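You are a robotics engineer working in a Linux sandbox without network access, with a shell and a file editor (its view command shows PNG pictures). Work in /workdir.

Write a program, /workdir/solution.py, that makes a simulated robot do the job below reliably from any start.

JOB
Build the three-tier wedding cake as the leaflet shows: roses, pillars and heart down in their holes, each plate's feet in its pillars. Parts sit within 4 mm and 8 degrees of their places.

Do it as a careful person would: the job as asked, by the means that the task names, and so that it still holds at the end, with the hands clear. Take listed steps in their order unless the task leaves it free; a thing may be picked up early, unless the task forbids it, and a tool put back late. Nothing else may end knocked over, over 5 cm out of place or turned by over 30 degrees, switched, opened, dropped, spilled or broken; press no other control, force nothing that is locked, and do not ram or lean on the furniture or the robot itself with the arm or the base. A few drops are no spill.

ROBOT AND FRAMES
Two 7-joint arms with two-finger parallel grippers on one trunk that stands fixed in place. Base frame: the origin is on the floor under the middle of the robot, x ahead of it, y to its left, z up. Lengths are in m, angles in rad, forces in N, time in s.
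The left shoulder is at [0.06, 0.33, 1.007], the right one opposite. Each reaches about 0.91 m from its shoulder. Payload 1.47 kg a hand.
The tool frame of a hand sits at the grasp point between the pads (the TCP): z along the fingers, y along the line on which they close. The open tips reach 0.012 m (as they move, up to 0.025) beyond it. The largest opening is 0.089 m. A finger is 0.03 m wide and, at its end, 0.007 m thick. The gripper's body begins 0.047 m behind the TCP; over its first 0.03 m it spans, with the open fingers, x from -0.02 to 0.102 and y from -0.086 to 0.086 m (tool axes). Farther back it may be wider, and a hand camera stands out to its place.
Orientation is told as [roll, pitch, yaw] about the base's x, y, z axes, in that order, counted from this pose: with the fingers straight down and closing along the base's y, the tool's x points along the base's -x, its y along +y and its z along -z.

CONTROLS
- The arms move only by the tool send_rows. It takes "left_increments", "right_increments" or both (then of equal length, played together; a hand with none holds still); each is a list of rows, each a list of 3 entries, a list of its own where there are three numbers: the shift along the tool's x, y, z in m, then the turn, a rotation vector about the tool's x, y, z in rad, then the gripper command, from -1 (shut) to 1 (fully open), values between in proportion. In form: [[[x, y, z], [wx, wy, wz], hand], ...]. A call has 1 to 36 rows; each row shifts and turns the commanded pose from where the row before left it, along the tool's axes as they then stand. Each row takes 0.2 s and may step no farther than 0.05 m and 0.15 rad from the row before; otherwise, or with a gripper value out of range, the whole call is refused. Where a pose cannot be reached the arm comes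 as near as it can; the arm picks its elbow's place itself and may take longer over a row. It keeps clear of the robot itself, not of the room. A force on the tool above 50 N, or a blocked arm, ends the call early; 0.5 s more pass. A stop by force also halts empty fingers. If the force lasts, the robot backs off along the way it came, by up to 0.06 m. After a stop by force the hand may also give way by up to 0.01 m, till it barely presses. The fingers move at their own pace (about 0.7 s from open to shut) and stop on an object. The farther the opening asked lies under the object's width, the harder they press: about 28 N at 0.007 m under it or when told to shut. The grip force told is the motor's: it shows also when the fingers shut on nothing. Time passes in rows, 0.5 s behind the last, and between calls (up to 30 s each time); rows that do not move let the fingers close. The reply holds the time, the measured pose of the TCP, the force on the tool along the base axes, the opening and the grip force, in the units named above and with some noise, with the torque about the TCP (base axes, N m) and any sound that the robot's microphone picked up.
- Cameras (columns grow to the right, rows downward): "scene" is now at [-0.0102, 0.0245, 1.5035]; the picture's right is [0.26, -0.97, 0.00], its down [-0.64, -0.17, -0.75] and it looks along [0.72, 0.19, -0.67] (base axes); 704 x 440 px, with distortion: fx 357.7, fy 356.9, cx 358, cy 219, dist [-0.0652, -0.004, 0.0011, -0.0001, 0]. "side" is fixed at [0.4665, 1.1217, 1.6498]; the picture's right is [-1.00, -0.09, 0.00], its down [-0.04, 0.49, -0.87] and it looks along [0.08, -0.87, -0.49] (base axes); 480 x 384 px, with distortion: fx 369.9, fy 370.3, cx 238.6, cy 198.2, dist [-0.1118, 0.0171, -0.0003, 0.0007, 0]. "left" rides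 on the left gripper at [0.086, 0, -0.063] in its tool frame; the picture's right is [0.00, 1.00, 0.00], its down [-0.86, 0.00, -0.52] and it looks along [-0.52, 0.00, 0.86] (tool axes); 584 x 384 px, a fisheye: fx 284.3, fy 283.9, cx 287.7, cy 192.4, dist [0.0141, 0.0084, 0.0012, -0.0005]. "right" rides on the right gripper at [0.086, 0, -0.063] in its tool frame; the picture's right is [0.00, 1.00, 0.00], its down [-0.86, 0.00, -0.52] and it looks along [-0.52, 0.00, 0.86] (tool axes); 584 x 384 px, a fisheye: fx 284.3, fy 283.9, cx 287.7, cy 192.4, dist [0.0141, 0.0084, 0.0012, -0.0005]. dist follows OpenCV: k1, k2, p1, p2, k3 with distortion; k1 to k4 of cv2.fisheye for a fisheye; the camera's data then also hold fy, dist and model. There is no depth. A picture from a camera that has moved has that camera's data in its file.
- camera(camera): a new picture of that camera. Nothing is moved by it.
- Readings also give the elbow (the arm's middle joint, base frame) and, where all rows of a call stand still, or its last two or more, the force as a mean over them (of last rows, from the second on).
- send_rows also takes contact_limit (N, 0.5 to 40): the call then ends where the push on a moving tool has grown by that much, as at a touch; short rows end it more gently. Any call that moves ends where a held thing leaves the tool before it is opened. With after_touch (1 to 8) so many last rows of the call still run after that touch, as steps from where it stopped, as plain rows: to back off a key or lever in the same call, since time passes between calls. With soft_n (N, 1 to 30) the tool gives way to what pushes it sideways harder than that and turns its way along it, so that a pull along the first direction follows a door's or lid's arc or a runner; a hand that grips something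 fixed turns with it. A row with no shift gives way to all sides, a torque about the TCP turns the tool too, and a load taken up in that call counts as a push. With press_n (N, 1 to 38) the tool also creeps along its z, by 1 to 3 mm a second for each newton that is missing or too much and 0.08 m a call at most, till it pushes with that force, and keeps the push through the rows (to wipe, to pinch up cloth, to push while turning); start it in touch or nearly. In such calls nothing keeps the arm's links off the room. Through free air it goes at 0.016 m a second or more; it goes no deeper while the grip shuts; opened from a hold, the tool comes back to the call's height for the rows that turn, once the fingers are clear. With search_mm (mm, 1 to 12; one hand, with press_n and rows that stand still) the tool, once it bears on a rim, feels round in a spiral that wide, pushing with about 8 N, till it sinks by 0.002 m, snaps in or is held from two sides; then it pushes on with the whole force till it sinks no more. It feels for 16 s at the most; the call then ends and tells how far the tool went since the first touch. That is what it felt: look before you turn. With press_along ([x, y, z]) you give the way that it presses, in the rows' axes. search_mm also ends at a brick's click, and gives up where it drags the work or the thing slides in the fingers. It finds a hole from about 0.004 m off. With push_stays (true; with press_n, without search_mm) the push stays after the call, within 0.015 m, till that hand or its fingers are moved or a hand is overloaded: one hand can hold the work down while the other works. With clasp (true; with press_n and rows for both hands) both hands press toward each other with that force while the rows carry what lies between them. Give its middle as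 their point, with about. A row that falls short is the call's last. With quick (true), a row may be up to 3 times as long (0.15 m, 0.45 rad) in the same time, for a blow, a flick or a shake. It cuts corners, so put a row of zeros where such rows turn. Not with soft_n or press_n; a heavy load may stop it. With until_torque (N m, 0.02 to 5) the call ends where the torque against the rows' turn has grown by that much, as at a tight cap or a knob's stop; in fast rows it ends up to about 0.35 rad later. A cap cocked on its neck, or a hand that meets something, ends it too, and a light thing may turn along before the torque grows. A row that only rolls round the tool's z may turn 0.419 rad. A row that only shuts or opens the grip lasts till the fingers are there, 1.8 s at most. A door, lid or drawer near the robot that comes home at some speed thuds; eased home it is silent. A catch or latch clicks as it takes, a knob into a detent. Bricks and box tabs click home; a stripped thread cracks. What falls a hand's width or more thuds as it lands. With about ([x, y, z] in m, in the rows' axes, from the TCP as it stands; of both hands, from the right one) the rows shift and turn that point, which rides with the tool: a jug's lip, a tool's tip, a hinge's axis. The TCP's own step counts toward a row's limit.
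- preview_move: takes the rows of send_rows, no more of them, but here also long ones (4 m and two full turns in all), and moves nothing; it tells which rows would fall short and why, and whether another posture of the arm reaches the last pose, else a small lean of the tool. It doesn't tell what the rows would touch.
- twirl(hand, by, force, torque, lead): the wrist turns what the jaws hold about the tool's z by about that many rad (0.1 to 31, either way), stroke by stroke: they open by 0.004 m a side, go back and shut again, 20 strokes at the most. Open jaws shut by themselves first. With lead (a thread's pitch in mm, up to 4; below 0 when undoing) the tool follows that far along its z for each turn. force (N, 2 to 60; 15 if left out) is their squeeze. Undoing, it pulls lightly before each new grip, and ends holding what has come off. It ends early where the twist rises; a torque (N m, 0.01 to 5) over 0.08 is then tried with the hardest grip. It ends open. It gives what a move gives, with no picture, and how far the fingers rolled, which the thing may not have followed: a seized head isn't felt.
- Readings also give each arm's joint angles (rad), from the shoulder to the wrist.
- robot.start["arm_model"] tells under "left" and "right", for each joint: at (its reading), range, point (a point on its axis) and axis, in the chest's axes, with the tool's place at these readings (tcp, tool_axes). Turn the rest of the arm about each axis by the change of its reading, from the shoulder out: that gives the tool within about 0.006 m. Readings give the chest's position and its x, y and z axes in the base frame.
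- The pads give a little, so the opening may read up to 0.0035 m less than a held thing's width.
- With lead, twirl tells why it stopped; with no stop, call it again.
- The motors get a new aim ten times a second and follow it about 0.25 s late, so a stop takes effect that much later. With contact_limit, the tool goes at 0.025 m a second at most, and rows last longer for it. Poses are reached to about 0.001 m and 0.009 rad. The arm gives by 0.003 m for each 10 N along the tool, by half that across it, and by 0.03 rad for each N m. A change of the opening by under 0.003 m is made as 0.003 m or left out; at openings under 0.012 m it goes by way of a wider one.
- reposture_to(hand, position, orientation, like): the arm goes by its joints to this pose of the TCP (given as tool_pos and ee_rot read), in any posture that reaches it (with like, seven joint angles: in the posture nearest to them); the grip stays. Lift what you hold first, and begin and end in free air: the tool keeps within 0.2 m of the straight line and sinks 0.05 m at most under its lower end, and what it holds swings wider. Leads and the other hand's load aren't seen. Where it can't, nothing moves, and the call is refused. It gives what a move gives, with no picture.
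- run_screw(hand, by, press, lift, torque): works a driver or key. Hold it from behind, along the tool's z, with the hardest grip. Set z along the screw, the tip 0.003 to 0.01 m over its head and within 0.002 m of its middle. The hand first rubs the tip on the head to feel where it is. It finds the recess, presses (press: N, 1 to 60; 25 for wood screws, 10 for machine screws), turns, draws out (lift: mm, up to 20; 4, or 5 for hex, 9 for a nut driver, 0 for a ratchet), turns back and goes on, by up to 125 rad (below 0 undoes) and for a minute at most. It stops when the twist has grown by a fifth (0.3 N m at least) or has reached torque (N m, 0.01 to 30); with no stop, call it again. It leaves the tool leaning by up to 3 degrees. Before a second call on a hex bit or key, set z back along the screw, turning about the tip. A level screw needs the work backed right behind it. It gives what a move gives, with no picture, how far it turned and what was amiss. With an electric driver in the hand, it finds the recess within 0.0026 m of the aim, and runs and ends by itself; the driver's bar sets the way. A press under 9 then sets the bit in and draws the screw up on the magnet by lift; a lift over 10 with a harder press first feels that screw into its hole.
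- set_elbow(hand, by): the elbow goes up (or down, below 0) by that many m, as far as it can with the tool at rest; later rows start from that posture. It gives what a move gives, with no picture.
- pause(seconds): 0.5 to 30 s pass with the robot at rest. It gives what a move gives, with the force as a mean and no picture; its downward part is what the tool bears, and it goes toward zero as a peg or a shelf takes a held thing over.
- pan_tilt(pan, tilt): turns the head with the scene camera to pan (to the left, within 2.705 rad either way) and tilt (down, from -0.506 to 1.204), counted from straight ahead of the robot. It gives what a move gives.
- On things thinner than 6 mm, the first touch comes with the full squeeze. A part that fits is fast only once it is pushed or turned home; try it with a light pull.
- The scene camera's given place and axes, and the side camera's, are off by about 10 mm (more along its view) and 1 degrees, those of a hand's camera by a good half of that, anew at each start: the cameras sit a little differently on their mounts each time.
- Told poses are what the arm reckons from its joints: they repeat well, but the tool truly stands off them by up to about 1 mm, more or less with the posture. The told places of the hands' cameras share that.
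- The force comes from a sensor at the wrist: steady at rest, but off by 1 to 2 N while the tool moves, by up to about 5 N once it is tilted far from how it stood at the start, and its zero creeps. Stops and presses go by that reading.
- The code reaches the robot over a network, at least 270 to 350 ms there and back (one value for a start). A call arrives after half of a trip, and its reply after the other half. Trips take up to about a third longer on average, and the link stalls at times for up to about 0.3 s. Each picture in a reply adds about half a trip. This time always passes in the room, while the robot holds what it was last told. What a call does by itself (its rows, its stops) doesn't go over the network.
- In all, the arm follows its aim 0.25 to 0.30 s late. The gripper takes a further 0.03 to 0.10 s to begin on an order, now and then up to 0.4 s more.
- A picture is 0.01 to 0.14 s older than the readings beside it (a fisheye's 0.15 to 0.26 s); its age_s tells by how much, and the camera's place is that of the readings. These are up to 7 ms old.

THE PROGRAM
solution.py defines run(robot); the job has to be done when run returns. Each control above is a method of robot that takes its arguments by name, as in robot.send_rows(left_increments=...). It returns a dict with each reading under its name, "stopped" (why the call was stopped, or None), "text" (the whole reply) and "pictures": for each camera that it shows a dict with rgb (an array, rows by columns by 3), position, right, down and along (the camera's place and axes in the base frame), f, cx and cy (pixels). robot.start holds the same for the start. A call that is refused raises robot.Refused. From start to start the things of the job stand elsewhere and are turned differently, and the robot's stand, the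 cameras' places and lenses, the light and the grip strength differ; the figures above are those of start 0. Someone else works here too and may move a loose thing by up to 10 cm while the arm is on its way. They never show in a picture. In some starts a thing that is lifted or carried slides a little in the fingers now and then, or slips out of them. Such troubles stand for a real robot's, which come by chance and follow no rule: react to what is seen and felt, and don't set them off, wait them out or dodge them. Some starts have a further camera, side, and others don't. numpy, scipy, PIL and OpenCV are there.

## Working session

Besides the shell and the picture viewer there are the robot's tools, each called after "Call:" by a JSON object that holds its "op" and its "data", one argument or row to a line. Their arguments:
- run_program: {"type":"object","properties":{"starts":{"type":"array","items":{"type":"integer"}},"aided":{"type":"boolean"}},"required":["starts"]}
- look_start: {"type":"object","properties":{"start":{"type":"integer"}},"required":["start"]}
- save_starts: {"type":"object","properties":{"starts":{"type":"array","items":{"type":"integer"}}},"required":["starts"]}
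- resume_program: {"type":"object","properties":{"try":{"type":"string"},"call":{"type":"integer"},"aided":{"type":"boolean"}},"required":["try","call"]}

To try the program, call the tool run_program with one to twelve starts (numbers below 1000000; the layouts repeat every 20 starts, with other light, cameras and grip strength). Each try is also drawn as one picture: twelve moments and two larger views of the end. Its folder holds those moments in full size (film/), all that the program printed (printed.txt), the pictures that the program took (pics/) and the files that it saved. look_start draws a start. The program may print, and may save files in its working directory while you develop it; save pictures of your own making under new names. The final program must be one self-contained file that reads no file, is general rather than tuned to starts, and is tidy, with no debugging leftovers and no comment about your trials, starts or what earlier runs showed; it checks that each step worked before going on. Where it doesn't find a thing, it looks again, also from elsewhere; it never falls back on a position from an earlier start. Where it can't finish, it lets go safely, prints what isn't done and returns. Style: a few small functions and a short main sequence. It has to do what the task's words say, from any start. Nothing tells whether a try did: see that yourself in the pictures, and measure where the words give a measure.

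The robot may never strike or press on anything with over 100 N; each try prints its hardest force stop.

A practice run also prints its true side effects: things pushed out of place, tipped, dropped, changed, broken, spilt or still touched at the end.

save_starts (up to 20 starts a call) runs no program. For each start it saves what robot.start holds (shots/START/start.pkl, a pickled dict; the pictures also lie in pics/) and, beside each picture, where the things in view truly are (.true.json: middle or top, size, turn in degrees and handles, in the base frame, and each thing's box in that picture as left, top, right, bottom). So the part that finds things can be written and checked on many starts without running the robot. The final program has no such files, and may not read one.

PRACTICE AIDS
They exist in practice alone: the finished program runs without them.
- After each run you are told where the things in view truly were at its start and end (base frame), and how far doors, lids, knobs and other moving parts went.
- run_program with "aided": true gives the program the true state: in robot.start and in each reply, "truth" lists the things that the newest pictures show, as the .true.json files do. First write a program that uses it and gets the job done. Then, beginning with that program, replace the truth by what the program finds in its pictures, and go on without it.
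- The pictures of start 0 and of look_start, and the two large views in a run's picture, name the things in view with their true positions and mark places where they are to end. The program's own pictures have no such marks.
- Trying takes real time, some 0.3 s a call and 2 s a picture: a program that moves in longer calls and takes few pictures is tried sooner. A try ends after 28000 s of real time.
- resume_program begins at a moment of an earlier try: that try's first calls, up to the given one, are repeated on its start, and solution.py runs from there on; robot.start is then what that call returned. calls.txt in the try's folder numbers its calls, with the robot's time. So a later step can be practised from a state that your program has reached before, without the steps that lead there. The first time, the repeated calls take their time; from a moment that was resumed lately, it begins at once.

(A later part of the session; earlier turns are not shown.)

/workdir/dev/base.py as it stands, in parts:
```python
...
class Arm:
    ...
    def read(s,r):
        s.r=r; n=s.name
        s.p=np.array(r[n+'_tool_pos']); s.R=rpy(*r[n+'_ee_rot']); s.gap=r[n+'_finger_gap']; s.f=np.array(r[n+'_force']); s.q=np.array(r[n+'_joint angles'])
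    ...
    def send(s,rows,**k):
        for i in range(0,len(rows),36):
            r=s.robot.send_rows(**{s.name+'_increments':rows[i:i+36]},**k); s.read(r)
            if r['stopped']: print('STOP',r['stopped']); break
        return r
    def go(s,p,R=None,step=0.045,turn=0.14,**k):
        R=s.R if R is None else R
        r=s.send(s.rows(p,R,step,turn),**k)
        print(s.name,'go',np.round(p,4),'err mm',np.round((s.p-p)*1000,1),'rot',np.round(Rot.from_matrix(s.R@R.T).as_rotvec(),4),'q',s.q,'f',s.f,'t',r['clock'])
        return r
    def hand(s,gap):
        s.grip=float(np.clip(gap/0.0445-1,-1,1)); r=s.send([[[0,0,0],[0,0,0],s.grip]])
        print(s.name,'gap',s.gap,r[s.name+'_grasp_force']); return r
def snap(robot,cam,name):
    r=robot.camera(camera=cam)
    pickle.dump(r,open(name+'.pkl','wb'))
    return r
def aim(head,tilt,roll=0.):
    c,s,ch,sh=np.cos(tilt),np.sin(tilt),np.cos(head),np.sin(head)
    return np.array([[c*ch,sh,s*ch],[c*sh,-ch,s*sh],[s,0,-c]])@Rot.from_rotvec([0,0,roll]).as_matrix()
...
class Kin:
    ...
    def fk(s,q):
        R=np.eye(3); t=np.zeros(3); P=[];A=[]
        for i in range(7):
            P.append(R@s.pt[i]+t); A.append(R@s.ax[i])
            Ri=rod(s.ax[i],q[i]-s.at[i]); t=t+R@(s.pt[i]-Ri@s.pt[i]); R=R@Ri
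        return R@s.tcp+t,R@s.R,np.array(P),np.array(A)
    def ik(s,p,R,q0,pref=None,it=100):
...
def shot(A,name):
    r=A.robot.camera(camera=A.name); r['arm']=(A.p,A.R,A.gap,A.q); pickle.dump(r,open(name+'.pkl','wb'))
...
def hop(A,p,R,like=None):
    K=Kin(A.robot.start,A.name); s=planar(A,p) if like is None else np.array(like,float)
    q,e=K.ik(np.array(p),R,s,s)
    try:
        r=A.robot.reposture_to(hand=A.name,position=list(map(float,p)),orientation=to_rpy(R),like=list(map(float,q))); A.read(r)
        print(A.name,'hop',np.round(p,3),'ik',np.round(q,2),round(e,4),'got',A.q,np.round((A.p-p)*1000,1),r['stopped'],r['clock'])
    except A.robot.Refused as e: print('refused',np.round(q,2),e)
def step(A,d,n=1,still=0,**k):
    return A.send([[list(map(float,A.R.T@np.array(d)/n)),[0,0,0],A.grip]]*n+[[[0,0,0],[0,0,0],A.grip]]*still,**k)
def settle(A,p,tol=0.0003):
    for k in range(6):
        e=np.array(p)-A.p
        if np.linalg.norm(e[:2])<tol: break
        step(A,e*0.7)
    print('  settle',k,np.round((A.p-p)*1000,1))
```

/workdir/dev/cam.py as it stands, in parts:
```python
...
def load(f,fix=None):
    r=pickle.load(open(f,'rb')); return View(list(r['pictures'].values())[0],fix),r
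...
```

View /workdir/dev/m.png

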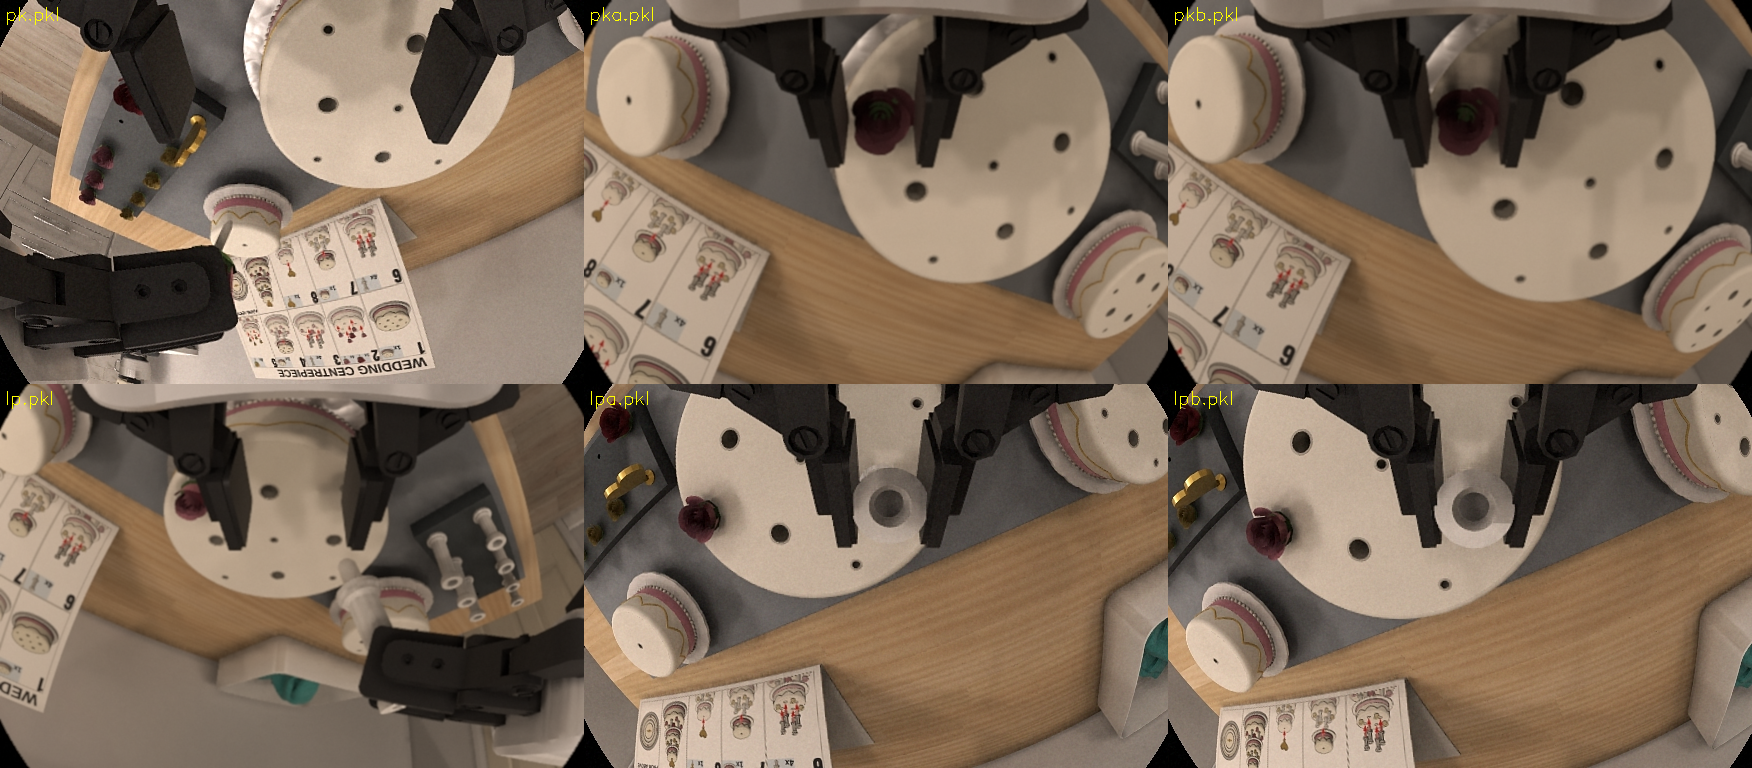

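```bash
cd /workdir; cat > dev/t5.py <<'E'
import sys; sys.path.insert(0,'dev')
from base import *
np.set_printoptions(precision=2,suppress=True,linewidth=200)
st=pickle.load(open('shots/18/start.pkl','rb')); d=np.radians
for n,sg,c,rad,heads,zp in (('left',1,np.array([0.835,0.3]),0.086,(-50,-60,-68),0.889),('right',-1,np.array([0.85,-0.225]),0.062,(55,65,75),0.995)):
    K=Kin(st,n)
    for hd in heads:
      for roll in (90,-90):
        h=np.array([np.cos(d(hd)),np.sin(d(hd))]); sols=[]
        for q5,q6,q7 in ((1.5,1.2,0),(-1.5,1.2,0),(1.5,-1,0),(-1.5,-1,0),(1.5,1.2,2.8),(-1.5,1.2,2.8),(1.5,1.2,-2.8),(-1.5,1.2,-2.8)):
            s=np.array([-0.3,0.9,0,1.5,q5,q6,q7]); 
            q,e=K.ik(np.r_[c-h*(rad+0.012),0.775],aim(d(hd),d(62),d(roll)),s,s)
            if e<1e-3 and not any(np.abs(q-o).max()<0.5 for o in sols):
                sols.append(q)
                q1,e1=K.ik(np.r_[c-h*(rad+0.012),0.80],aim(d(hd),d(85),d(roll)),q)
                q2,e2=K.ik(np.r_[c-h*(rad+0.012),zp+.03],aim(d(hd),d(90),d(roll)),q1)
                q3,e3=K.ik(np.r_[[0.777,0.035]-h*(rad+0.012),zp],aim(d(hd),d(90),d(roll)),q2)
                print(n,hd,roll,'camx',aim(d(hd),d(62),d(roll))[:2,0],q,'wrist',K.fk(q)[2][4],'|',q1,round(e1,3),round(e2,3),'|',q3,round(e3,3))
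E
python3 dev/t5.py; tail -3 runs/006_start18/calls.txt
```

```text
left -50 90 camx [-0.77 -0.64] [-0.23  0.97 -0.07  1.41  1.54  0.98  2.46] wrist [0.6  0.49 0.93] | [-0.42  1.08  0.08  1.38  1.73  1.25  2.23] 0.0 0.0 | [-0.19  0.71  0.34  1.88  2.19  1.03  1.89] 0.0
left -50 90 camx [-0.77 -0.64] [-0.98  1.36  1.05  1.51  0.17  0.41  3.02] wrist [0.58 0.49 0.9 ] | [-1.13  1.71  1.3   1.48  0.21  0.51  2.73] 0.0 0.0 | [-0.92  1.89  1.55  1.98  0.25 -0.21  2.58] 0.0
left -50 90 camx [-0.77 -0.64] [-1.1   1.69  1.32  1.48 -0.67  0.49 -2.75] wrist [0.57 0.51 0.87] | [-1.17  2.03  1.6   1.45 -0.61  0.59 -3.02] 0.02 0.0 | [-0.9   1.86  1.37  1.92 -0.75 -0.21 -2.73] 0.0
left -50 -90 camx [0.77 0.64] [-0.25  0.97 -0.05  1.41  1.53  0.97 -0.68] wrist [0.6  0.49 0.93] | [-0.43  1.08  0.1   1.38  1.71  1.24 -0.92] 0.0 0.0 | [-0.21  0.71  0.36  1.87  2.18  1.02 -1.26] 0.0
left -50 -90 camx [0.77 0.64] [-1.09  1.65  1.29  1.49 -0.57  0.47  0.34] wrist [0.57 0.51 0.87] | [-1.17  2.01  1.54  1.46 -0.47  0.55 -0.01] 0.0 0.0 | [-0.91  1.87  1.4   1.95 -0.56 -0.21  0.23] 0.0
left -50 -90 camx [0.77 0.64] [-0.61  1.04  0.49  1.43  1.11  0.68 -0.61] wrist [0.6  0.49 0.93] | [-0.8   1.22  0.67  1.39  1.26  0.9  -0.89] 0.0 0.0 | [-0.7   1.05  1.02  1.82  1.94  0.6  -1.49] 0.0
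left -60 90 camx [-0.87 -0.5 ] [-0.24  1.15 -0.16  1.11  1.42  1.21  2.56] wrist [0.63 0.52 0.93] | [-0.4   1.28  0.01  1.02  1.58  1.42  2.42] 0.0 0.0 | [-0.15  0.79  0.23  1.72  1.93  1.14  2.09] 0.0
left -60 90 camx [-0.87 -0.5 ] [-0.88  1.45  1.05  1.19  0.06  0.75  3.02] wrist [0.61 0.53 0.9 ] | [-0.95  1.69  1.27  1.1   0.18  0.9   2.79] 0.0 0.0 | [-0.91  1.72  1.47  1.82  0.31  0.14  2.66] 0.0
left -60 90 camx [-0.87 -0.5 ] [-0.96  1.66  1.33  1.18 -0.43  0.79 -3.02] wrist [0.61 0.54 0.88] | [-0.96  2.03  1.85  1.08 -0.68  0.99 -3.02] 0.037 0.0 | [-0.92  2.03  1.55  1.77 -0.76  0.22 -2.82] 0.0
left -60 -90 camx [0.87 0.5 ] [-0.29  1.14 -0.07  1.11  1.34  1.16 -0.57] wrist [0.63 0.52 0.93] | [-0.45  1.28  0.1   1.02  1.5   1.37 -0.72] 0.0 0.0 | [-0.24  0.81  0.34  1.71  1.89  1.08 -1.06] 0.0
left -60 -90 camx [0.87 0.5 ] [-0.95  1.62  1.28  1.18 -0.35  0.78  0.08] wrist [0.61 0.54 0.89] | [-0.98  1.87  1.51  1.1  -0.2   0.9  -0.18] 0.0 0.0 | [-0.92  1.86  1.49  1.82 -0.23  0.13 -0.07] 0.0
left -68 90 camx [-0.93 -0.37] [-0.3   1.41 -0.19  0.64  1.33  1.4   2.71] wrist [0.66 0.55 0.92] | [-0.5   1.76  0.87  0.26  0.58  1.45  2.81] 0.008 0.0 | [ 2.35 -1.99  2.64 -0.02  1.53  1.3   3.02] 0.622
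left -68 90 camx [-0.93 -0.37] [-0.38  1.74  1.28  0.08 -0.19  1.41  3.01] wrist [0.65 0.56 0.9 ] | [-0.67  1.8   1.43  0.52 -0.02  1.3   2.89] 0.007 0.0 | [-0.87  1.75  1.47  1.64  0.01  0.4   2.92] 0.0
left -68 -90 camx [0.93 0.37] [-0.33  1.4  -0.11  0.64  1.24  1.37 -0.42] wrist [0.66 0.55 0.92] | [-0.53  1.78  1.18  0.28  0.27  1.42 -0.3 ] 0.007 0.0 | [-3.02 -1.55  2.05 -0.02  1.84  0.99  2.87] 0.753
left -68 -90 camx [0.93 0.37] [-0.71  1.63  1.23  0.71 -0.2   1.12 -0.08] wrist [0.65 0.56 0.9 ] | [-0.54  1.82  1.45  0.28 -0.    1.41 -0.26] 0.007 0.0 | [-0.11  1.86  2.75  0.28  1.98 -1.19  2.98] 0.073
right 55 90 camx [ 0.82 -0.57] [-0.13  1.07 -0.02  1.24  1.49  0.92 -0.59] wrist [ 0.64 -0.41  0.93] | [-0.31  1.17  0.16  1.22  1.69  1.16 -0.85] 0.0 0.0 | [-0.07  0.62  0.4   1.69  2.13  0.82 -1.03] 0.0
right 55 90 camx [ 0.82 -0.57] [-0.85  1.66  1.3   1.31 -0.52  0.49  0.32] wrist [ 0.62 -0.43  0.87] | [-0.91  1.99  1.59  1.3  -0.42  0.56 -0.04] 0.0 0.0 | [-0.65  1.6   1.48  1.8  -0.44 -0.2   0.41] 0.0
right 55 -90 camx [-0.82  0.57] [-0.1   1.07 -0.06  1.24  1.52  0.94  2.55] wrist [ 0.64 -0.41  0.93] | [-0.28  1.17  0.11  1.22  1.72  1.18  2.29] 0.0 0.0 | [-0.03  0.61  0.35  1.69  2.14  0.84  2.12] 0.0
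right 55 -90 camx [-0.82  0.57] [-0.86  1.7   1.34  1.31 -0.61  0.51 -2.77] wrist [ 0.62 -0.43  0.87] | [-0.9   2.03  1.69  1.28 -0.63  0.6  -3.02] 0.027 0.0 | [-0.64  1.6   1.44  1.75 -0.73 -0.2  -2.45] 0.0
right 65 90 camx [ 0.91 -0.42] [-0.16  1.26 -0.06  0.9   1.32  1.14 -0.46] wrist [ 0.67 -0.45  0.92] | [-0.3   1.41  0.13  0.8   1.49  1.32 -0.62] 0.0 0.0 | [-0.08  0.71  0.36  1.55  1.84  0.95 -0.82] 0.0
right 65 -90 camx [-0.91  0.42] [-0.12  1.26 -0.15  0.9   1.4   1.17  2.67] wrist [ 0.67 -0.45  0.92] | [-0.27  1.4   0.04  0.79  1.57  1.36  2.52] 0.0 0.0 | [0.   0.7  0.25 1.55 1.89 1.   2.33] 0.0
right 65 -90 camx [-0.91  0.42] [-0.61  1.48  0.99  0.98  0.14  0.8   3.02] wrist [ 0.66 -0.45  0.9 ] | [-0.67  1.69  1.23  0.87  0.27  0.95  2.78] 0.0 0.0 | [-0.66  1.46  1.52  1.64  0.48  0.17  2.76] 0.0
right 65 -90 camx [-0.91  0.42] [-0.7   1.68  1.36  0.96 -0.41  0.83 -3.02] wrist [ 0.66 -0.46  0.88] | [-0.64  2.03  2.06  0.86 -0.79  1.05 -3.02] 0.046 0.0 | [-0.61  1.99  1.82  1.57 -1.1   0.35 -2.44] 0.0
210 320.1 s send_rows
211 320.5 s camera
212 323.0 s reposture_to
```

```bash
cd /workdir; cat dev/base.py > solution.py; cat >> solution.py <<'E'
def run(robot):
    R=Arm(robot,'right'); L=Arm(robot,'left'); d=np.radians
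    hop(L,[0.62,0.4,0.95],aim(0,d(55))); hop(R,[0.62,-0.4,0.95],aim(0,d(55)))
    def rest(A,t=''):
        r=step(A,[0,0,0],still=1); print('   ',t,A.p,'F',A.f,'M',r[A.name+'_moment'],'gap',A.gap,r[A.name+'_grasp_force'],r['clock'])
    for A,c,rad,hd,roll,n in ((L,[0.822,0.3],0.086,-65,-90,'m'),(R,[0.837,-0.225],0.062,65,90,'t')):
        h=np.array([np.cos(d(hd)),np.sin(d(hd)),0]); E=np.r_[c,0.763]-h*rad
        def pose(al,depth,below,lift=0):
            T=aim(d(hd),d(90-al),d(roll)); up=T[:,1]*np.sign(T[2,1])
            return E+[0,0,lift]-T[:,2]*(0.0245-depth)+up*below,T
        A.hand(0.014)
        p,T=pose(28,-0.01,0.005); hop(A,p+[0,0,0.1],T,[-0.3,1,0,1.3,1.4,1.1,-0.6]); A.go(p,T,step=0.02); settle(A,p); rest(A); shot(A,n+'0')
        p,T=pose(28,0.007,0.005); A.go(p,T,step=0.004); rest(A); shot(A,n+'1')
        A.hand(0); rest(A,'shut'); shot(A,n+'2')
        for k,(al,lift) in enumerate(((22,0.005),(16,0.012),(10,0.022),(5,0.033),(0,0.05))):
            A.go(*pose(al,0.009,0.002,lift),step=0.004,turn=0.04); rest(A,al); 
            if k in (1,2,4): shot(A,n+str(3+k))
        step(A,[0,0,0.06],3); rest(A); shot(A,n+'8'); snap(robot,'side',n+'s')
        A.read(robot.pause(seconds=10)); rest(A); shot(A,n+'9')
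E
```

```text
(no output)
```

Call:
{"op": "run_program", "data": {
  "starts": [18]
}}

```text
start 18: the program ran to its end; ended at 124 s after 76 calls; force stops 0; side effects: tier middle is still touched; tier top is still touched; picture: runs/007_start18/film.png
truly, at the start (base frame, m): bottom cake tier middle [0.777, 0.035, 0.779], turned -90.0 degrees; pink sugar rose middle [0.627, -0.37, 0.762], turned -90.0 degrees; pink sugar rose middle [0.627, -0.31, 0.762], turned -90.0 degrees; pink sugar rose middle [0.627, -0.25, 0.762], turned -90.0 degrees; pink sugar rose middle [0.627, -0.19, 0.762], turned -90.0 degrees; large red sugar rose middle [0.627, -0.13, 0.765], turned -90.0 degrees; long pillar middle [0.682, 0.21, 0.783], turned -90.0 degrees; long pillar middle [0.682, 0.272, 0.783], turned -90.0 degrees; long pillar middle [0.682, 0.334, 0.783], turned -90.0 degrees; long pillar middle [0.682, 0.396, 0.783], turned -90.0 degrees; middle cake tier middle [0.822, 0.3, 0.79], turned -90.0 degrees; small yellow sugar rose middle [0.697, -0.37, 0.76], turned -90.0 degrees; small yellow sugar rose middle [0.697, -0.31, 0.76], turned -90.0 degrees; small yellow sugar rose middle [0.697, -0.25, 0.76], turned -90.0 degrees; small yellow sugar rose middle [0.697, -0.19, 0.76], turned -90.0 degrees; short pillar middle [0.617, 0.21, 0.773], turned -90.0 degrees
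truly, at the end (base frame, m): bottom cake tier middle [0.777, 0.035, 0.779], turned -90.0 degrees; pink sugar rose middle [0.627, -0.37, 0.762], turned -90.0 degrees; pink sugar rose middle [0.627, -0.31, 0.762], turned -90.0 degrees; pink sugar rose middle [0.627, -0.25, 0.762], turned -90.0 degrees; pink sugar rose middle [0.627, -0.19, 0.762], turned -90.0 degrees; large red sugar rose middle [0.627, -0.13, 0.765], turned -90.0 degrees; long pillar middle [0.682, 0.21, 0.783], turned -90.0 degrees; long pillar middle [0.682, 0.272, 0.783], turned -90.0 degrees; long pillar middle [0.682, 0.334, 0.783], turned -90.0 degrees; long pillar middle [0.682, 0.396, 0.783], turned -90.0 degrees; middle cake tier middle [0.822, 0.301, 0.836], turned -97.0 degrees; small yellow sugar rose middle [0.697, -0.37, 0.76], turned -90.0 degrees; small yellow sugar rose middle [0.697, -0.31, 0.76], turned -90.0 degrees; small yellow sugar rose middle [0.697, -0.25, 0.76], turned -90.0 degrees; small yellow sugar rose middle [0.697, -0.19, 0.76], turned -90.0 degrees; short pillar middle [0.617, 0.21, 0.773], turned -90.0 degrees
3.1] M [0.23, -0.03, 0.02] gap 0.0061 27.2 51.2
     [0.7792 0.3911 0.8746] F [ 0.1 -0.5 -3.2] M [0.23, -0.03, -0.02] gap 0.0061 27.7 64.7
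right gap 0.0136 0.0
right hop [ 0.799 -0.307  0.884] ik [-0.2   0.96 -0.04  1.15  1.26  1.17 -0.41] 0.0 got [-0.209  0.955 -0.019  1.147  1.241  1.166 -0.408] [0.2 0.3 0.2] None 70.4
right go [ 0.7989 -0.3067  0.7836] err mm [-0.3 -0.5 -0.5] rot [ 0.0008  0.0019 -0.0013] q [-0.227  1.152  0.019  1.068  1.265  1.11  -0.524] f [-0.2 -0.1 -0.2] t 72.8
  settle 5 [0.3 0.6 0.8]
     [ 0.7991 -0.3063  0.784 ] F [-0.3 -0.2  0. ] M [-0.05, -0.02, -0.05] gap 0.0136 0.1 81.3
right go [ 0.8053 -0.2931  0.7756] err mm [-0.1  0.6  0.2] rot [ 0.0018 -0.0053 -0.0003] q [-0.206  1.183  0.03   1.035  1.271  1.086 -0.52 ] f [-0.4 -0.1  0.3] t 83.8
     [ 0.8053 -0.2928  0.7759] F [-0.3 -0.1  0.2] M [-0.09, -0.02, -0.07] gap 0.0136 0.0 85.1
right gap 0.0071 28.7
    shut [ 0.8053 -0.2931  0.7765] F [ 0.  -0.2  2.5] M [0.1, -0.05, -0.07] gap 0.0071 28.0 88.8
right go [ 0.805  -0.2935  0.7757] err mm [ 0.2  0.  -1. ] rot [-0.009   0.0064 -0.0002] q [-0.25   1.227  0.075  1.005  1.311  1.131 -0.565] f [-0.6 -0.7  1.5] t 90.9
    22 [ 0.805  -0.2935  0.7753] F [-0.5 -0.4  1.5] M [0.07, -0.08, -0.06] gap 0.0065 27.5 92.3
right go [ 0.8047 -0.2942  0.7812] err mm [0.4 0.2 0.1] rot [-0.0049 -0.0021  0.0017] q [-0.295  1.267  0.126  0.983  1.356  1.185 -0.623] f [-1.   0.4  1.1] t 94.0
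    16 [ 0.805  -0.294   0.7812] F [-0.6  0.1  0.7] M [-0.01, -0.05, -0.1] gap 0.0048 26.4 95.4
right go [ 0.8045 -0.2947  0.7897] err mm [-0.2 -0.4 -1.1] rot [-0.0085  0.0061  0.0017] q [-0.332  1.302  0.169  0.962  1.391  1.237 -0.654] f [-0.2 -0.4 -1.7] t 97.6
    10 [ 0.8045 -0.2949  0.7889] F [ 0.  -0.4 -1.5] M [-0.18, 0.05, -0.02] gap 0.0041 26.5 99.0
right go [ 0.8043 -0.295   0.7993] err mm [ 0.3 -0.3  1. ] rot [ 0.004   0.0003 -0.0003] q [-0.363  1.333  0.213  0.939  1.424  1.29  -0.682] f [ 0.  -0.2 -0.5] t 101.3
    5 [ 0.8046 -0.2953  0.8   ] F [-0.4  0.  -1.2] M [-0.23, 0.08, -0.09] gap 0.0041 26.9 102.7
right go [ 0.8042 -0.2952  0.815 ] err mm [-0.4  0.2 -0.8] rot [ 0.0016 -0.0041 -0.0003] q [-0.387  1.353  0.251  0.93   1.452  1.335 -0.707] f [-0.2 -0.2 -1.3] t 104.5
    0 [ 0.8038 -0.2948  0.814 ] F [-0.2 -0.3 -1.3] M [-0.22, 0.07, -0.06] gap 0.0041 25.7 105.8
     [ 0.8042 -0.2952  0.8741] F [-0.1 -0.1 -1.1] M [-0.24, 0.07, -0.04] gap 0.0044 26.4 109.7
     [ 0.8042 -0.2952  0.8741] F [-0.1 -0.2 -1.1] M [-0.24, 0.07, -0.04] gap 0.0044 25.5 123.2
```

```bash
cd /workdir; D=runs/007_start18; grep -v -e ' go ' $D/printed.txt | cut -c1-150 | sed -n 5,16p; rm -f dev/m.png; cat > dev/t6.py <<'E'
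import sys; sys.path.insert(0,'dev')
from cam import *
D=sys.argv[1]; ims=[]
for n in sys.argv[3:]:
    v,r=load(f'{D}/{n}.pkl'); im=v.rgb[:,:,::-1]
    k=1 if v.R[2,0]>0 else 3
    if abs(v.R[2,0])>0.7: im=np.rot90(im,k)[90:500]
    im=np.ascontiguousarray(im); cv2.putText(im,n,(5,20),0,.6,(0,255,255),1); ims.append(im)
c=int(sys.argv[2])
while len(ims)%c: ims.append(ims[0]*0)
cv2.imwrite('dev/m.png',np.vstack([np.hstack(ims[i:i+c]) for i in range(0,len(ims),c)]))
E
python3 dev/t6.py $D 4 m0 m1 m2 m4 m5 m7 m9 t1 t2 t4 t5 t9
```

```text
  settle 5 [ 0.5 -0.  -0.3]
     [0.7742 0.4034 0.7832] F [-0.1 -0.3 -0.3] M [-0.02, -0.13, -0.02] gap 0.0136 0.0 23.7
     [0.7796 0.3898 0.7763] F [-0.1 -0.4 -0.1] M [0.02, -0.13, 0.0] gap 0.0136 0.1 27.5
left gap 0.0068 28.0
    shut [0.7797 0.3902 0.7766] F [-0.2 -0.2  0.1] M [-0.08, -0.19, 0.0] gap 0.0068 27.8 30.8
    22 [0.7796 0.3908 0.7759] F [-0.3 -0.3 -0.2] M [-0.1, -0.16, -0.06] gap 0.0054 27.2 34.3
    16 [0.7798 0.3898 0.7812] F [ 0.1 -0.6 -0.4] M [-0.09, -0.17, -0.01] gap 0.0048 27.1 37.3
    10 [0.7798 0.392  0.7889] F [-0.1 -0.3 -1.2] M [0.0, -0.13, 0.03] gap 0.0041 26.5 40.9
    5 [0.779  0.392  0.7997] F [ 0.  -0.6 -2. ] M [0.09, -0.09, 0.0] gap 0.0044 26.0 44.5
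    0 [0.7788 0.3916 0.8146] F [ 0.2 -0.6 -1.5] M [0.11, -0.11, 0.05] gap 0.0051 26.8 47.7
     [0.7792 0.3911 0.8746] F [-0.2 -0.5 -3.1] M [0.23, -0.03, 0.02] gap 0.0061 27.2 51.2
     [0.7792 0.3911 0.8746] F [ 0.1 -0.5 -3.2] M [0.23, -0.03, -0.02] gap 0.0061 27.7 64.7
```

View /workdir/dev/m.png

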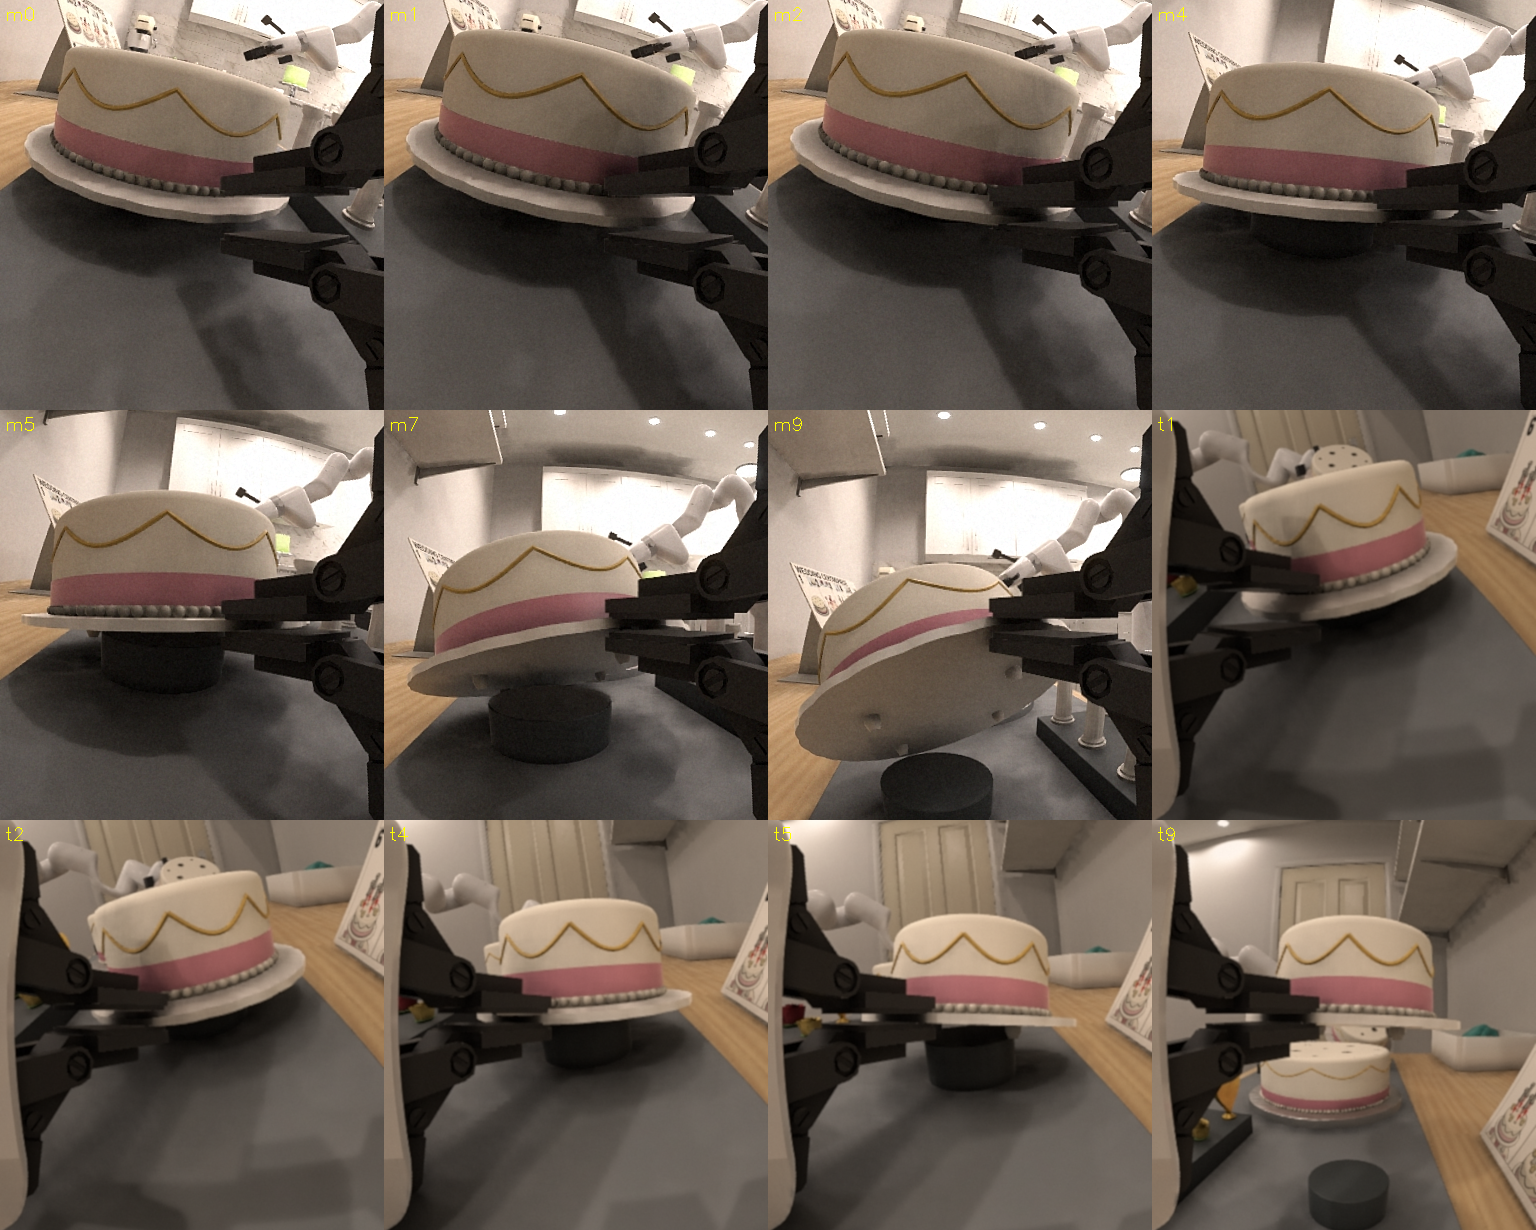

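```bash
cd /workdir; cat dev/base.py > solution.py; cat >> solution.py <<'E'
def run(robot):
    R=Arm(robot,'right'); L=Arm(robot,'left'); d=np.radians
    variant=robot.start['head pan, tilt'][0]>0.03
    hop(L,[0.62,0.4,0.95],aim(0,d(55)))
    def rest(A,t=''):
        r=step(A,[0,0,0]); print('   ',t,A.p,'F',A.f,'M',r[A.name+'_moment'],'gap',A.gap,r[A.name+'_grasp_force'],r['clock'])
    for A,c,rad,hd,roll,n in ((L,[0.822,0.3],0.086,-65,-90,'m'),):
        h=np.array([np.cos(d(hd)),np.sin(d(hd)),0]); E=np.r_[c,0.763]-h*rad
        def pose(al,depth,below,lift=0):
            T=aim(d(hd),d(90-al),d(roll)); up=T[:,1]*np.sign(T[2,1])
            return E+[0,0,lift]-T[:,2]*(0.0245-depth)+up*below,T
        A.hand(0.014)
        p,T=pose(27,-0.01,0.005); hop(A,p+[0,0,0.1],T,[-0.3,1,0,1.3,1.4,1.1,-0.6]); A.go(p,T,step=0.02)
        p,T=pose(27,0.010,0.005); A.go(p,T,step=0.004); rest(A); shot(A,n+'1')
        if variant:
            for al,lift,dp in ((20,0.008,0.011),(14,0.015,0.012),(10,0.021,0.014),(10,0.021,0.018)):
                A.go(*pose(al,dp,0.0068,lift),step=0.002,turn=0.04); rest(A,al)
            shot(A,n+'2')
            A.send([[list(map(float,A.R.T@[0,0,0.0015])),[0,0,0],-1]]*3); A.hand(0)
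        else:
            A.hand(0)
            for al,lift in ((20,0.008),(14,0.015),(10,0.021)):
                A.go(*pose(al,0.012,0.002,lift),step=0.004,turn=0.04); rest(A,al)
            shot(A,n+'2'); A.hand(0.008); rest(A,'open')
            A.go(*pose(10,0.019,0.004,0.021),step=0.002); rest(A,'in'); A.hand(0)
        rest(A,'shut'); shot(A,n+'3')
        A.go(*pose(0,0.018,0.002,0.05),step=0.004,turn=0.04); rest(A,0); shot(A,n+'4')
        step(A,[0,0,0.06],3); rest(A); shot(A,n+'5')
        step(A,[0,-0.1,0],4); step(A,[0,0.1,0],4); A.read(robot.pause(seconds=10)); rest(A); shot(A,n+'6')
E
```

```text
(no output)
```

Call:
{"op": "run_program", "data": {
  "starts": [18,4]
}}

```text
start 18: the program ran to its end; ended at 58 s after 33 calls; force stops 0; side effects: tier middle is still touched; picture: runs/008_start18/film.png
truly, at the start (base frame, m): bottom cake tier middle [0.777, 0.035, 0.779], turned -90.0 degrees; pink sugar rose middle [0.627, -0.37, 0.762], turned -90.0 degrees; pink sugar rose middle [0.627, -0.31, 0.762], turned -90.0 degrees; pink sugar rose middle [0.627, -0.25, 0.762], turned -90.0 degrees; pink sugar rose middle [0.627, -0.19, 0.762], turned -90.0 degrees; large red sugar rose middle [0.627, -0.13, 0.765], turned -90.0 degrees; long pillar middle [0.682, 0.21, 0.783], turned -90.0 degrees; long pillar middle [0.682, 0.272, 0.783], turned -90.0 degrees; long pillar middle [0.682, 0.334, 0.783], turned -90.0 degrees; long pillar middle [0.682, 0.396, 0.783], turned -90.0 degrees; middle cake tier middle [0.822, 0.3, 0.79], turned -90.0 degrees; small yellow sugar rose middle [0.697, -0.37, 0.76], turned -90.0 degrees; small yellow sugar rose middle [0.697, -0.31, 0.76], turned -90.0 degrees; small yellow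 sugar rose middle [0.697, -0.25, 0.76], turned -90.0 degrees; small yellow sugar rose middle [0.697, -0.19, 0.76], turned -90.0 degrees; short pillar middle [0.617, 0.21, 0.773], turned -90.0 degrees
truly, at the end (base frame, m): bottom cake tier middle [0.777, 0.034, 0.779], turned -90.0 degrees; pink sugar rose middle [0.627, -0.37, 0.762], turned -90.0 degrees; pink sugar rose middle [0.627, -0.31, 0.762], turned -90.0 degrees; pink sugar rose middle [0.627, -0.25, 0.762], turned -90.0 degrees; pink sugar rose middle [0.627, -0.19, 0.762], turned -90.0 degrees; large red sugar rose middle [0.627, -0.13, 0.765], turned -90.0 degrees; long pillar middle [0.682, 0.21, 0.783], turned -90.0 degrees; long pillar middle [0.682, 0.272, 0.783], turned -90.0 degrees; long pillar middle [0.682, 0.334, 0.783], turned -90.0 degrees; long pillar middle [0.682, 0.396, 0.783], turned -90.0 degrees; middle cake tier middle [0.824, 0.296, 0.835], turned -99.0 degrees; small yellow sugar rose middle [0.697, -0.37, 0.76], turned -90.0 degrees; small yellow sugar rose middle [0.697, -0.31, 0.76], turned -90.0 degrees; small yellow sugar rose middle [0.697, -0.25, 0.76], turned -90.0 degrees; small yellow sugar rose middle [0.697, -0.19, 0.76], turned -90.0 degrees; short pillar middle [0.617, 0.21, 0.773], turned -90.0 degrees
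left hop [0.62 0.4  0.95] ik [-0.33  0.13  0.05  2.48 -0.52 -0.47  0.3 ] 0.0 got [-0.347  0.134  0.065  2.484 -0.517 -0.468  0.297] [0.  0.2 0. ] None 4.3
left gap 0.0136 0.0
left hop [0.774 0.404 0.883] ik [-0.35  0.99 -0.07  1.09  1.23  1.34 -0.46] 0.0 got [-0.37   0.988 -0.033  1.094  1.196  1.323 -0.452] [-0.5  0.1 -0.3] None 9.2
left go [0.7736 0.4037 0.7831] err mm [ 0.8 -0.3  0.8] rot [0.0005 0.0002 0.0003] q [-0.38   1.187 -0.002  1.007  1.208  1.264 -0.553] f [ 0.1 -0.3 -0.1] t 11.2
left go [0.7812 0.3876 0.774 ] err mm [ 0.   0.5 -0.4] rot [0.0005 0.0002 0.0003] q [-0.358  1.215  0.009  0.984  1.213  1.236 -0.55 ] f [-0.2  0.  -0.2] t 13.2
     [0.781  0.388  0.7733] F [-0.1 -0.1 -0.3] M [-0.02, -0.13, -0.01] gap 0.0136 0.0 14.3
left gap 0.0082 27.4
left go [0.781  0.388  0.7772] err mm [-0.2  0.5 -1. ] rot [ 0.0042 -0.0002  0.0023] q [-0.408  1.265  0.063  0.951  1.26   1.29  -0.597] f [-0.2 -0.1  0.6] t 17.7
    20 [0.7808 0.3885 0.7764] F [-0.1  0.   0.3] M [-0.18, -0.19, -0.01] gap 0.0065 28.3 18.9
left go [0.7807 0.3885 0.783 ] err mm [0.1 0.  0.1] rot [-0.0032 -0.0015  0.0023] q [-0.449  1.316  0.112  0.909  1.299  1.347 -0.621] f [ 0.1 -1.   0. ] t 20.5
    14 [0.7808 0.3885 0.7831] F [ 0.3 -0.7  0.2] M [-0.22, -0.22, -0.03] gap 0.0048 26.9 21.7
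left go [0.7806 0.3888 0.7881] err mm [-0.2  0.1 -0.4] rot [ 0.0039  0.004  -0.0037] q [-0.469  1.354  0.136  0.867  1.314  1.389 -0.623] f [-0.3 -0.9 -0.8] t 23.0
    10 [0.7804 0.3889 0.7877] F [-0.4 -0.6 -0.7] M [-0.11, -0.17, -0.05] gap 0.0041 26.5 24.2
left gap 0.0082 0.6
    open [0.7803 0.389  0.7875] F [-0.3  0.1 -0.9] M [-0.02, -0.14, 0.01] gap 0.0082 0.7 27.6
left go [0.7837 0.3822 0.7889] err mm [ 0.1 -0.7  0.2] rot [ 0.0039  0.004  -0.0037] q [-0.457  1.349  0.141  0.873  1.318  1.377 -0.621] f [ 0.1 -0.2 -0.8] t 29.4
    in [0.7838 0.3816 0.789 ] F [ 0.  -0.5 -0.9] M [-0.01, -0.13, -0.03] gap 0.0082 0.6 30.6
left gap 0.0041 26.8
    shut [0.7837 0.3812 0.7888] F [-0.2 -1.1 -0.2] M [-0.04, -0.14, -0.05] gap 0.0041 26.1 33.1
left go [0.7829 0.3838 0.815 ] err mm [-0.   1.2 -0.2] rot [-0.0042  0.0014 -0.0017] q [-0.51   1.415  0.222  0.81   1.374  1.475 -0.634] f [ 0.  -0.5 -3.2] t 36.0
    0 [0.7829 0.3851 0.815 ] F [ 0.1 -0.3 -3.3] M [0.18, -0.06, -0.03] gap 0.0065 27.9 37.2
     [0.7835 0.3858 0.8748] F [ 0.3 -0.6 -3. ] M [0.23, -0.04, -0.03] gap 0.0082 28.2 40.5
     [0.7841 0.3848 0.8753] F [ 0.1 -0.8 -2.9] M [0.15, -0.08, 0.02] gap 0.0068 27.9 56.8

start 4: the program ran to its end; ended at 54 s after 31 calls; force stops 0; side effects: none; picture: runs/008_start4/film.png
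truly, at the start (base frame, m): bottom cake tier middle [0.777, 0.035, 0.779], turned -90.0 degrees; pink sugar rose middle [0.627, -0.37, 0.762], turned -90.0 degrees; pink sugar rose middle [0.627, -0.31, 0.762], turned -90.0 degrees; pink sugar rose middle [0.627, -0.25, 0.762], turned -90.0 degrees; pink sugar rose middle [0.627, -0.19, 0.762], turned -90.0 degrees; large red sugar rose middle [0.627, -0.13, 0.765], turned -90.0 degrees; long pillar middle [0.682, 0.21, 0.783], turned -90.0 degrees; long pillar middle [0.682, 0.272, 0.783], turned -90.0 degrees; long pillar middle [0.682, 0.334, 0.783], turned -90.0 degrees; long pillar middle [0.682, 0.396, 0.783], turned -90.0 degrees; middle cake tier middle [0.822, 0.3, 0.79], turned -90.0 degrees; small yellow sugar rose middle [0.697, -0.37, 0.76], turned -90.0 degrees; small yellow sugar rose middle [0.697, -0.31, 0.76], turned -90.0 degrees; small yellow sugar rose middle [0.697, -0.25, 0.76], turned -90.0 degrees; small yellow sugar rose middle [0.697, -0.19, 0.76], turned -90.0 degrees; short pillar middle [0.617, 0.21, 0.773], turned -90.0 degrees
truly, at the end (base frame, m): bottom cake tier middle [0.777, 0.035, 0.779], turned -90.0 degrees; pink sugar rose middle [0.627, -0.37, 0.762], turned -90.0 degrees; pink sugar rose middle [0.627, -0.31, 0.762], turned -90.0 degrees; pink sugar rose middle [0.627, -0.25, 0.762], turned -90.0 degrees; pink sugar rose middle [0.627, -0.19, 0.762], turned -90.0 degrees; large red sugar rose middle [0.627, -0.13, 0.765], turned -90.0 degrees; long pillar middle [0.682, 0.21, 0.783], turned -90.0 degrees; long pillar middle [0.682, 0.272, 0.783], turned -90.0 degrees; long pillar middle [0.682, 0.334, 0.783], turned -90.0 degrees; long pillar middle [0.682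, 0.396, 0.783], turned -90.0 degrees; middle cake tier middle [0.827, 0.264, 0.791], turned -112.0 degrees; small yellow sugar rose middle [0.697, -0.37, 0.76], turned -90.0 degrees; small yellow sugar rose middle [0.697, -0.31, 0.76], turned -90.0 degrees; small yellow sugar rose middle [0.697, -0.25, 0.76], turned -90.0 degrees; small yellow sugar rose middle [0.697, -0.19, 0.76], turned -90.0 degrees; short pillar middle [0.617, 0.21, 0.773], turned -90.0 degrees
left hop [0.62 0.4  0.95] ik [-0.33  0.14  0.05  2.49 -0.52 -0.47  0.3 ] 0.0 got [-0.349  0.138  0.059  2.484 -0.534 -0.478  0.309] [-0.3  0.6  0. ] None 4.3
left gap 0.0136 0.0
left hop [0.774 0.404 0.883] ik [-0.35  0.99 -0.07  1.09  1.23  1.34 -0.46] 0.0 got [-0.368  0.988 -0.033  1.094  1.194  1.318 -0.449] [ 0.1 -1.  -0.5] None 9.2
left go [0.7736 0.4037 0.7831] err mm [-0.1  1.4  1.1] rot [-0.004   0.0004  0.0003] q [-0.386  1.187  0.     1.007  1.208  1.265 -0.553] f [ 0.3 -0.5  0.1] t 11.2
left go [0.7812 0.3876 0.774 ] err mm [-0.1 -0.3 -0.8] rot [-0.004   0.0004  0.0003] q [-0.36   1.216  0.012  0.986  1.215  1.234 -0.55 ] f [0.3 0.  0. ] t 13.4
     [0.7811 0.3872 0.7733] F [ 0.2  0.  -0.3] M [0.04, 0.02, 0.0] gap 0.0136 0.0 14.5
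left go [0.7813 0.3873 0.782 ] err mm [-0.5 -0.5 -0.4] rot [ 0.0063 -0.0048  0.0003] q [-0.408  1.248  0.065  0.969  1.26   1.286 -0.6  ] f [ 0.3 -0.4 -0.9] t 16.9
    20 [0.7811 0.3869 0.7821] F [ 0.4 -0.6 -0.7] M [0.06, 0.03, 0.01] gap 0.0139 0.7 18.0
left go [0.7812 0.3874 0.7876] err mm [-0.   1.2  0.4] rot [0.0023 0.0033 0.0003] q [-0.447  1.302  0.108  0.916  1.295  1.347 -0.613] f [ 0.2 -0.7 -0.7] t 19.6
    14 [0.781  0.3884 0.7878] F [ 0.2 -0.3 -0.4] M [0.07, 0.04, 0.02] gap 0.0139 0.4 20.7
left go [0.7818 0.3862 0.7925] err mm [ 0.3 -0.2 -0.9] rot [-0.003  -0.0047  0.0003] q [-0.468  1.346  0.145  0.88   1.321  1.384 -0.632] f [ 0.4 -0.5  0. ] t 22.2
    10 [0.7824 0.3858 0.7921] F [ 0.4 -0.3 -0.2] M [0.07, 0.04, 0.0] gap 0.0139 0.1 23.3
left go [0.7834 0.3827 0.7918] err mm [ 0.1 -0.6 -0.4] rot [-0.0037  0.0038  0.0003] q [-0.461  1.344  0.145  0.88   1.321  1.379 -0.621] f [ 0.6 -0.8 -0.2] t 24.7
    10 [0.7835 0.3824 0.7914] F [ 0.5 -0.8 -0.4] M [0.04, 0.04, -0.02] gap 0.0139 0.1 25.8
left gap 0.0041 26.2
    shut [0.7827 0.3825 0.7961] F [ 0.8 -1.  -0.9] M [0.13, 0.07, 0.0] gap 0.0041 26.3 30.1
left go [0.7829 0.3838 0.815 ] err mm [0.3 0.5 0.3] rot [-0.0048 -0.0067 -0.0018] q [-0.511  1.414  0.223  0.813  1.375  1.473 -0.642] f [ 1.1 -1.  -1. ] t 32.7
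    0 [0.7833 0.3842 0.8152] F [ 0.9 -1.1 -0.7] M [0.09, 0.05, -0.05] gap 0.0044 26.8 33.8
STOP stopped in row 3 (left hand): the held thing left the tool; the commanded pose is now the measured one
     [0.7831 0.3834 0.8768] F [ 0.8 -0.7  0.4] M [0.04, 0.02, -0.04] gap 0.0 21.9 37.1
     [0.7834 0.3834 0.8762] F [ 0.7 -0.8  0.5] M [0.06, 0.03, -0.03] gap 0.0 23.0 53.2
```

```bash
cd /workdir; rm -f dev/m.png; python3 dev/t6.py runs 4 008_start18/m{1,2,3,4} 008_start4/m{1,2,3,4}
```

```text
(no output)
```

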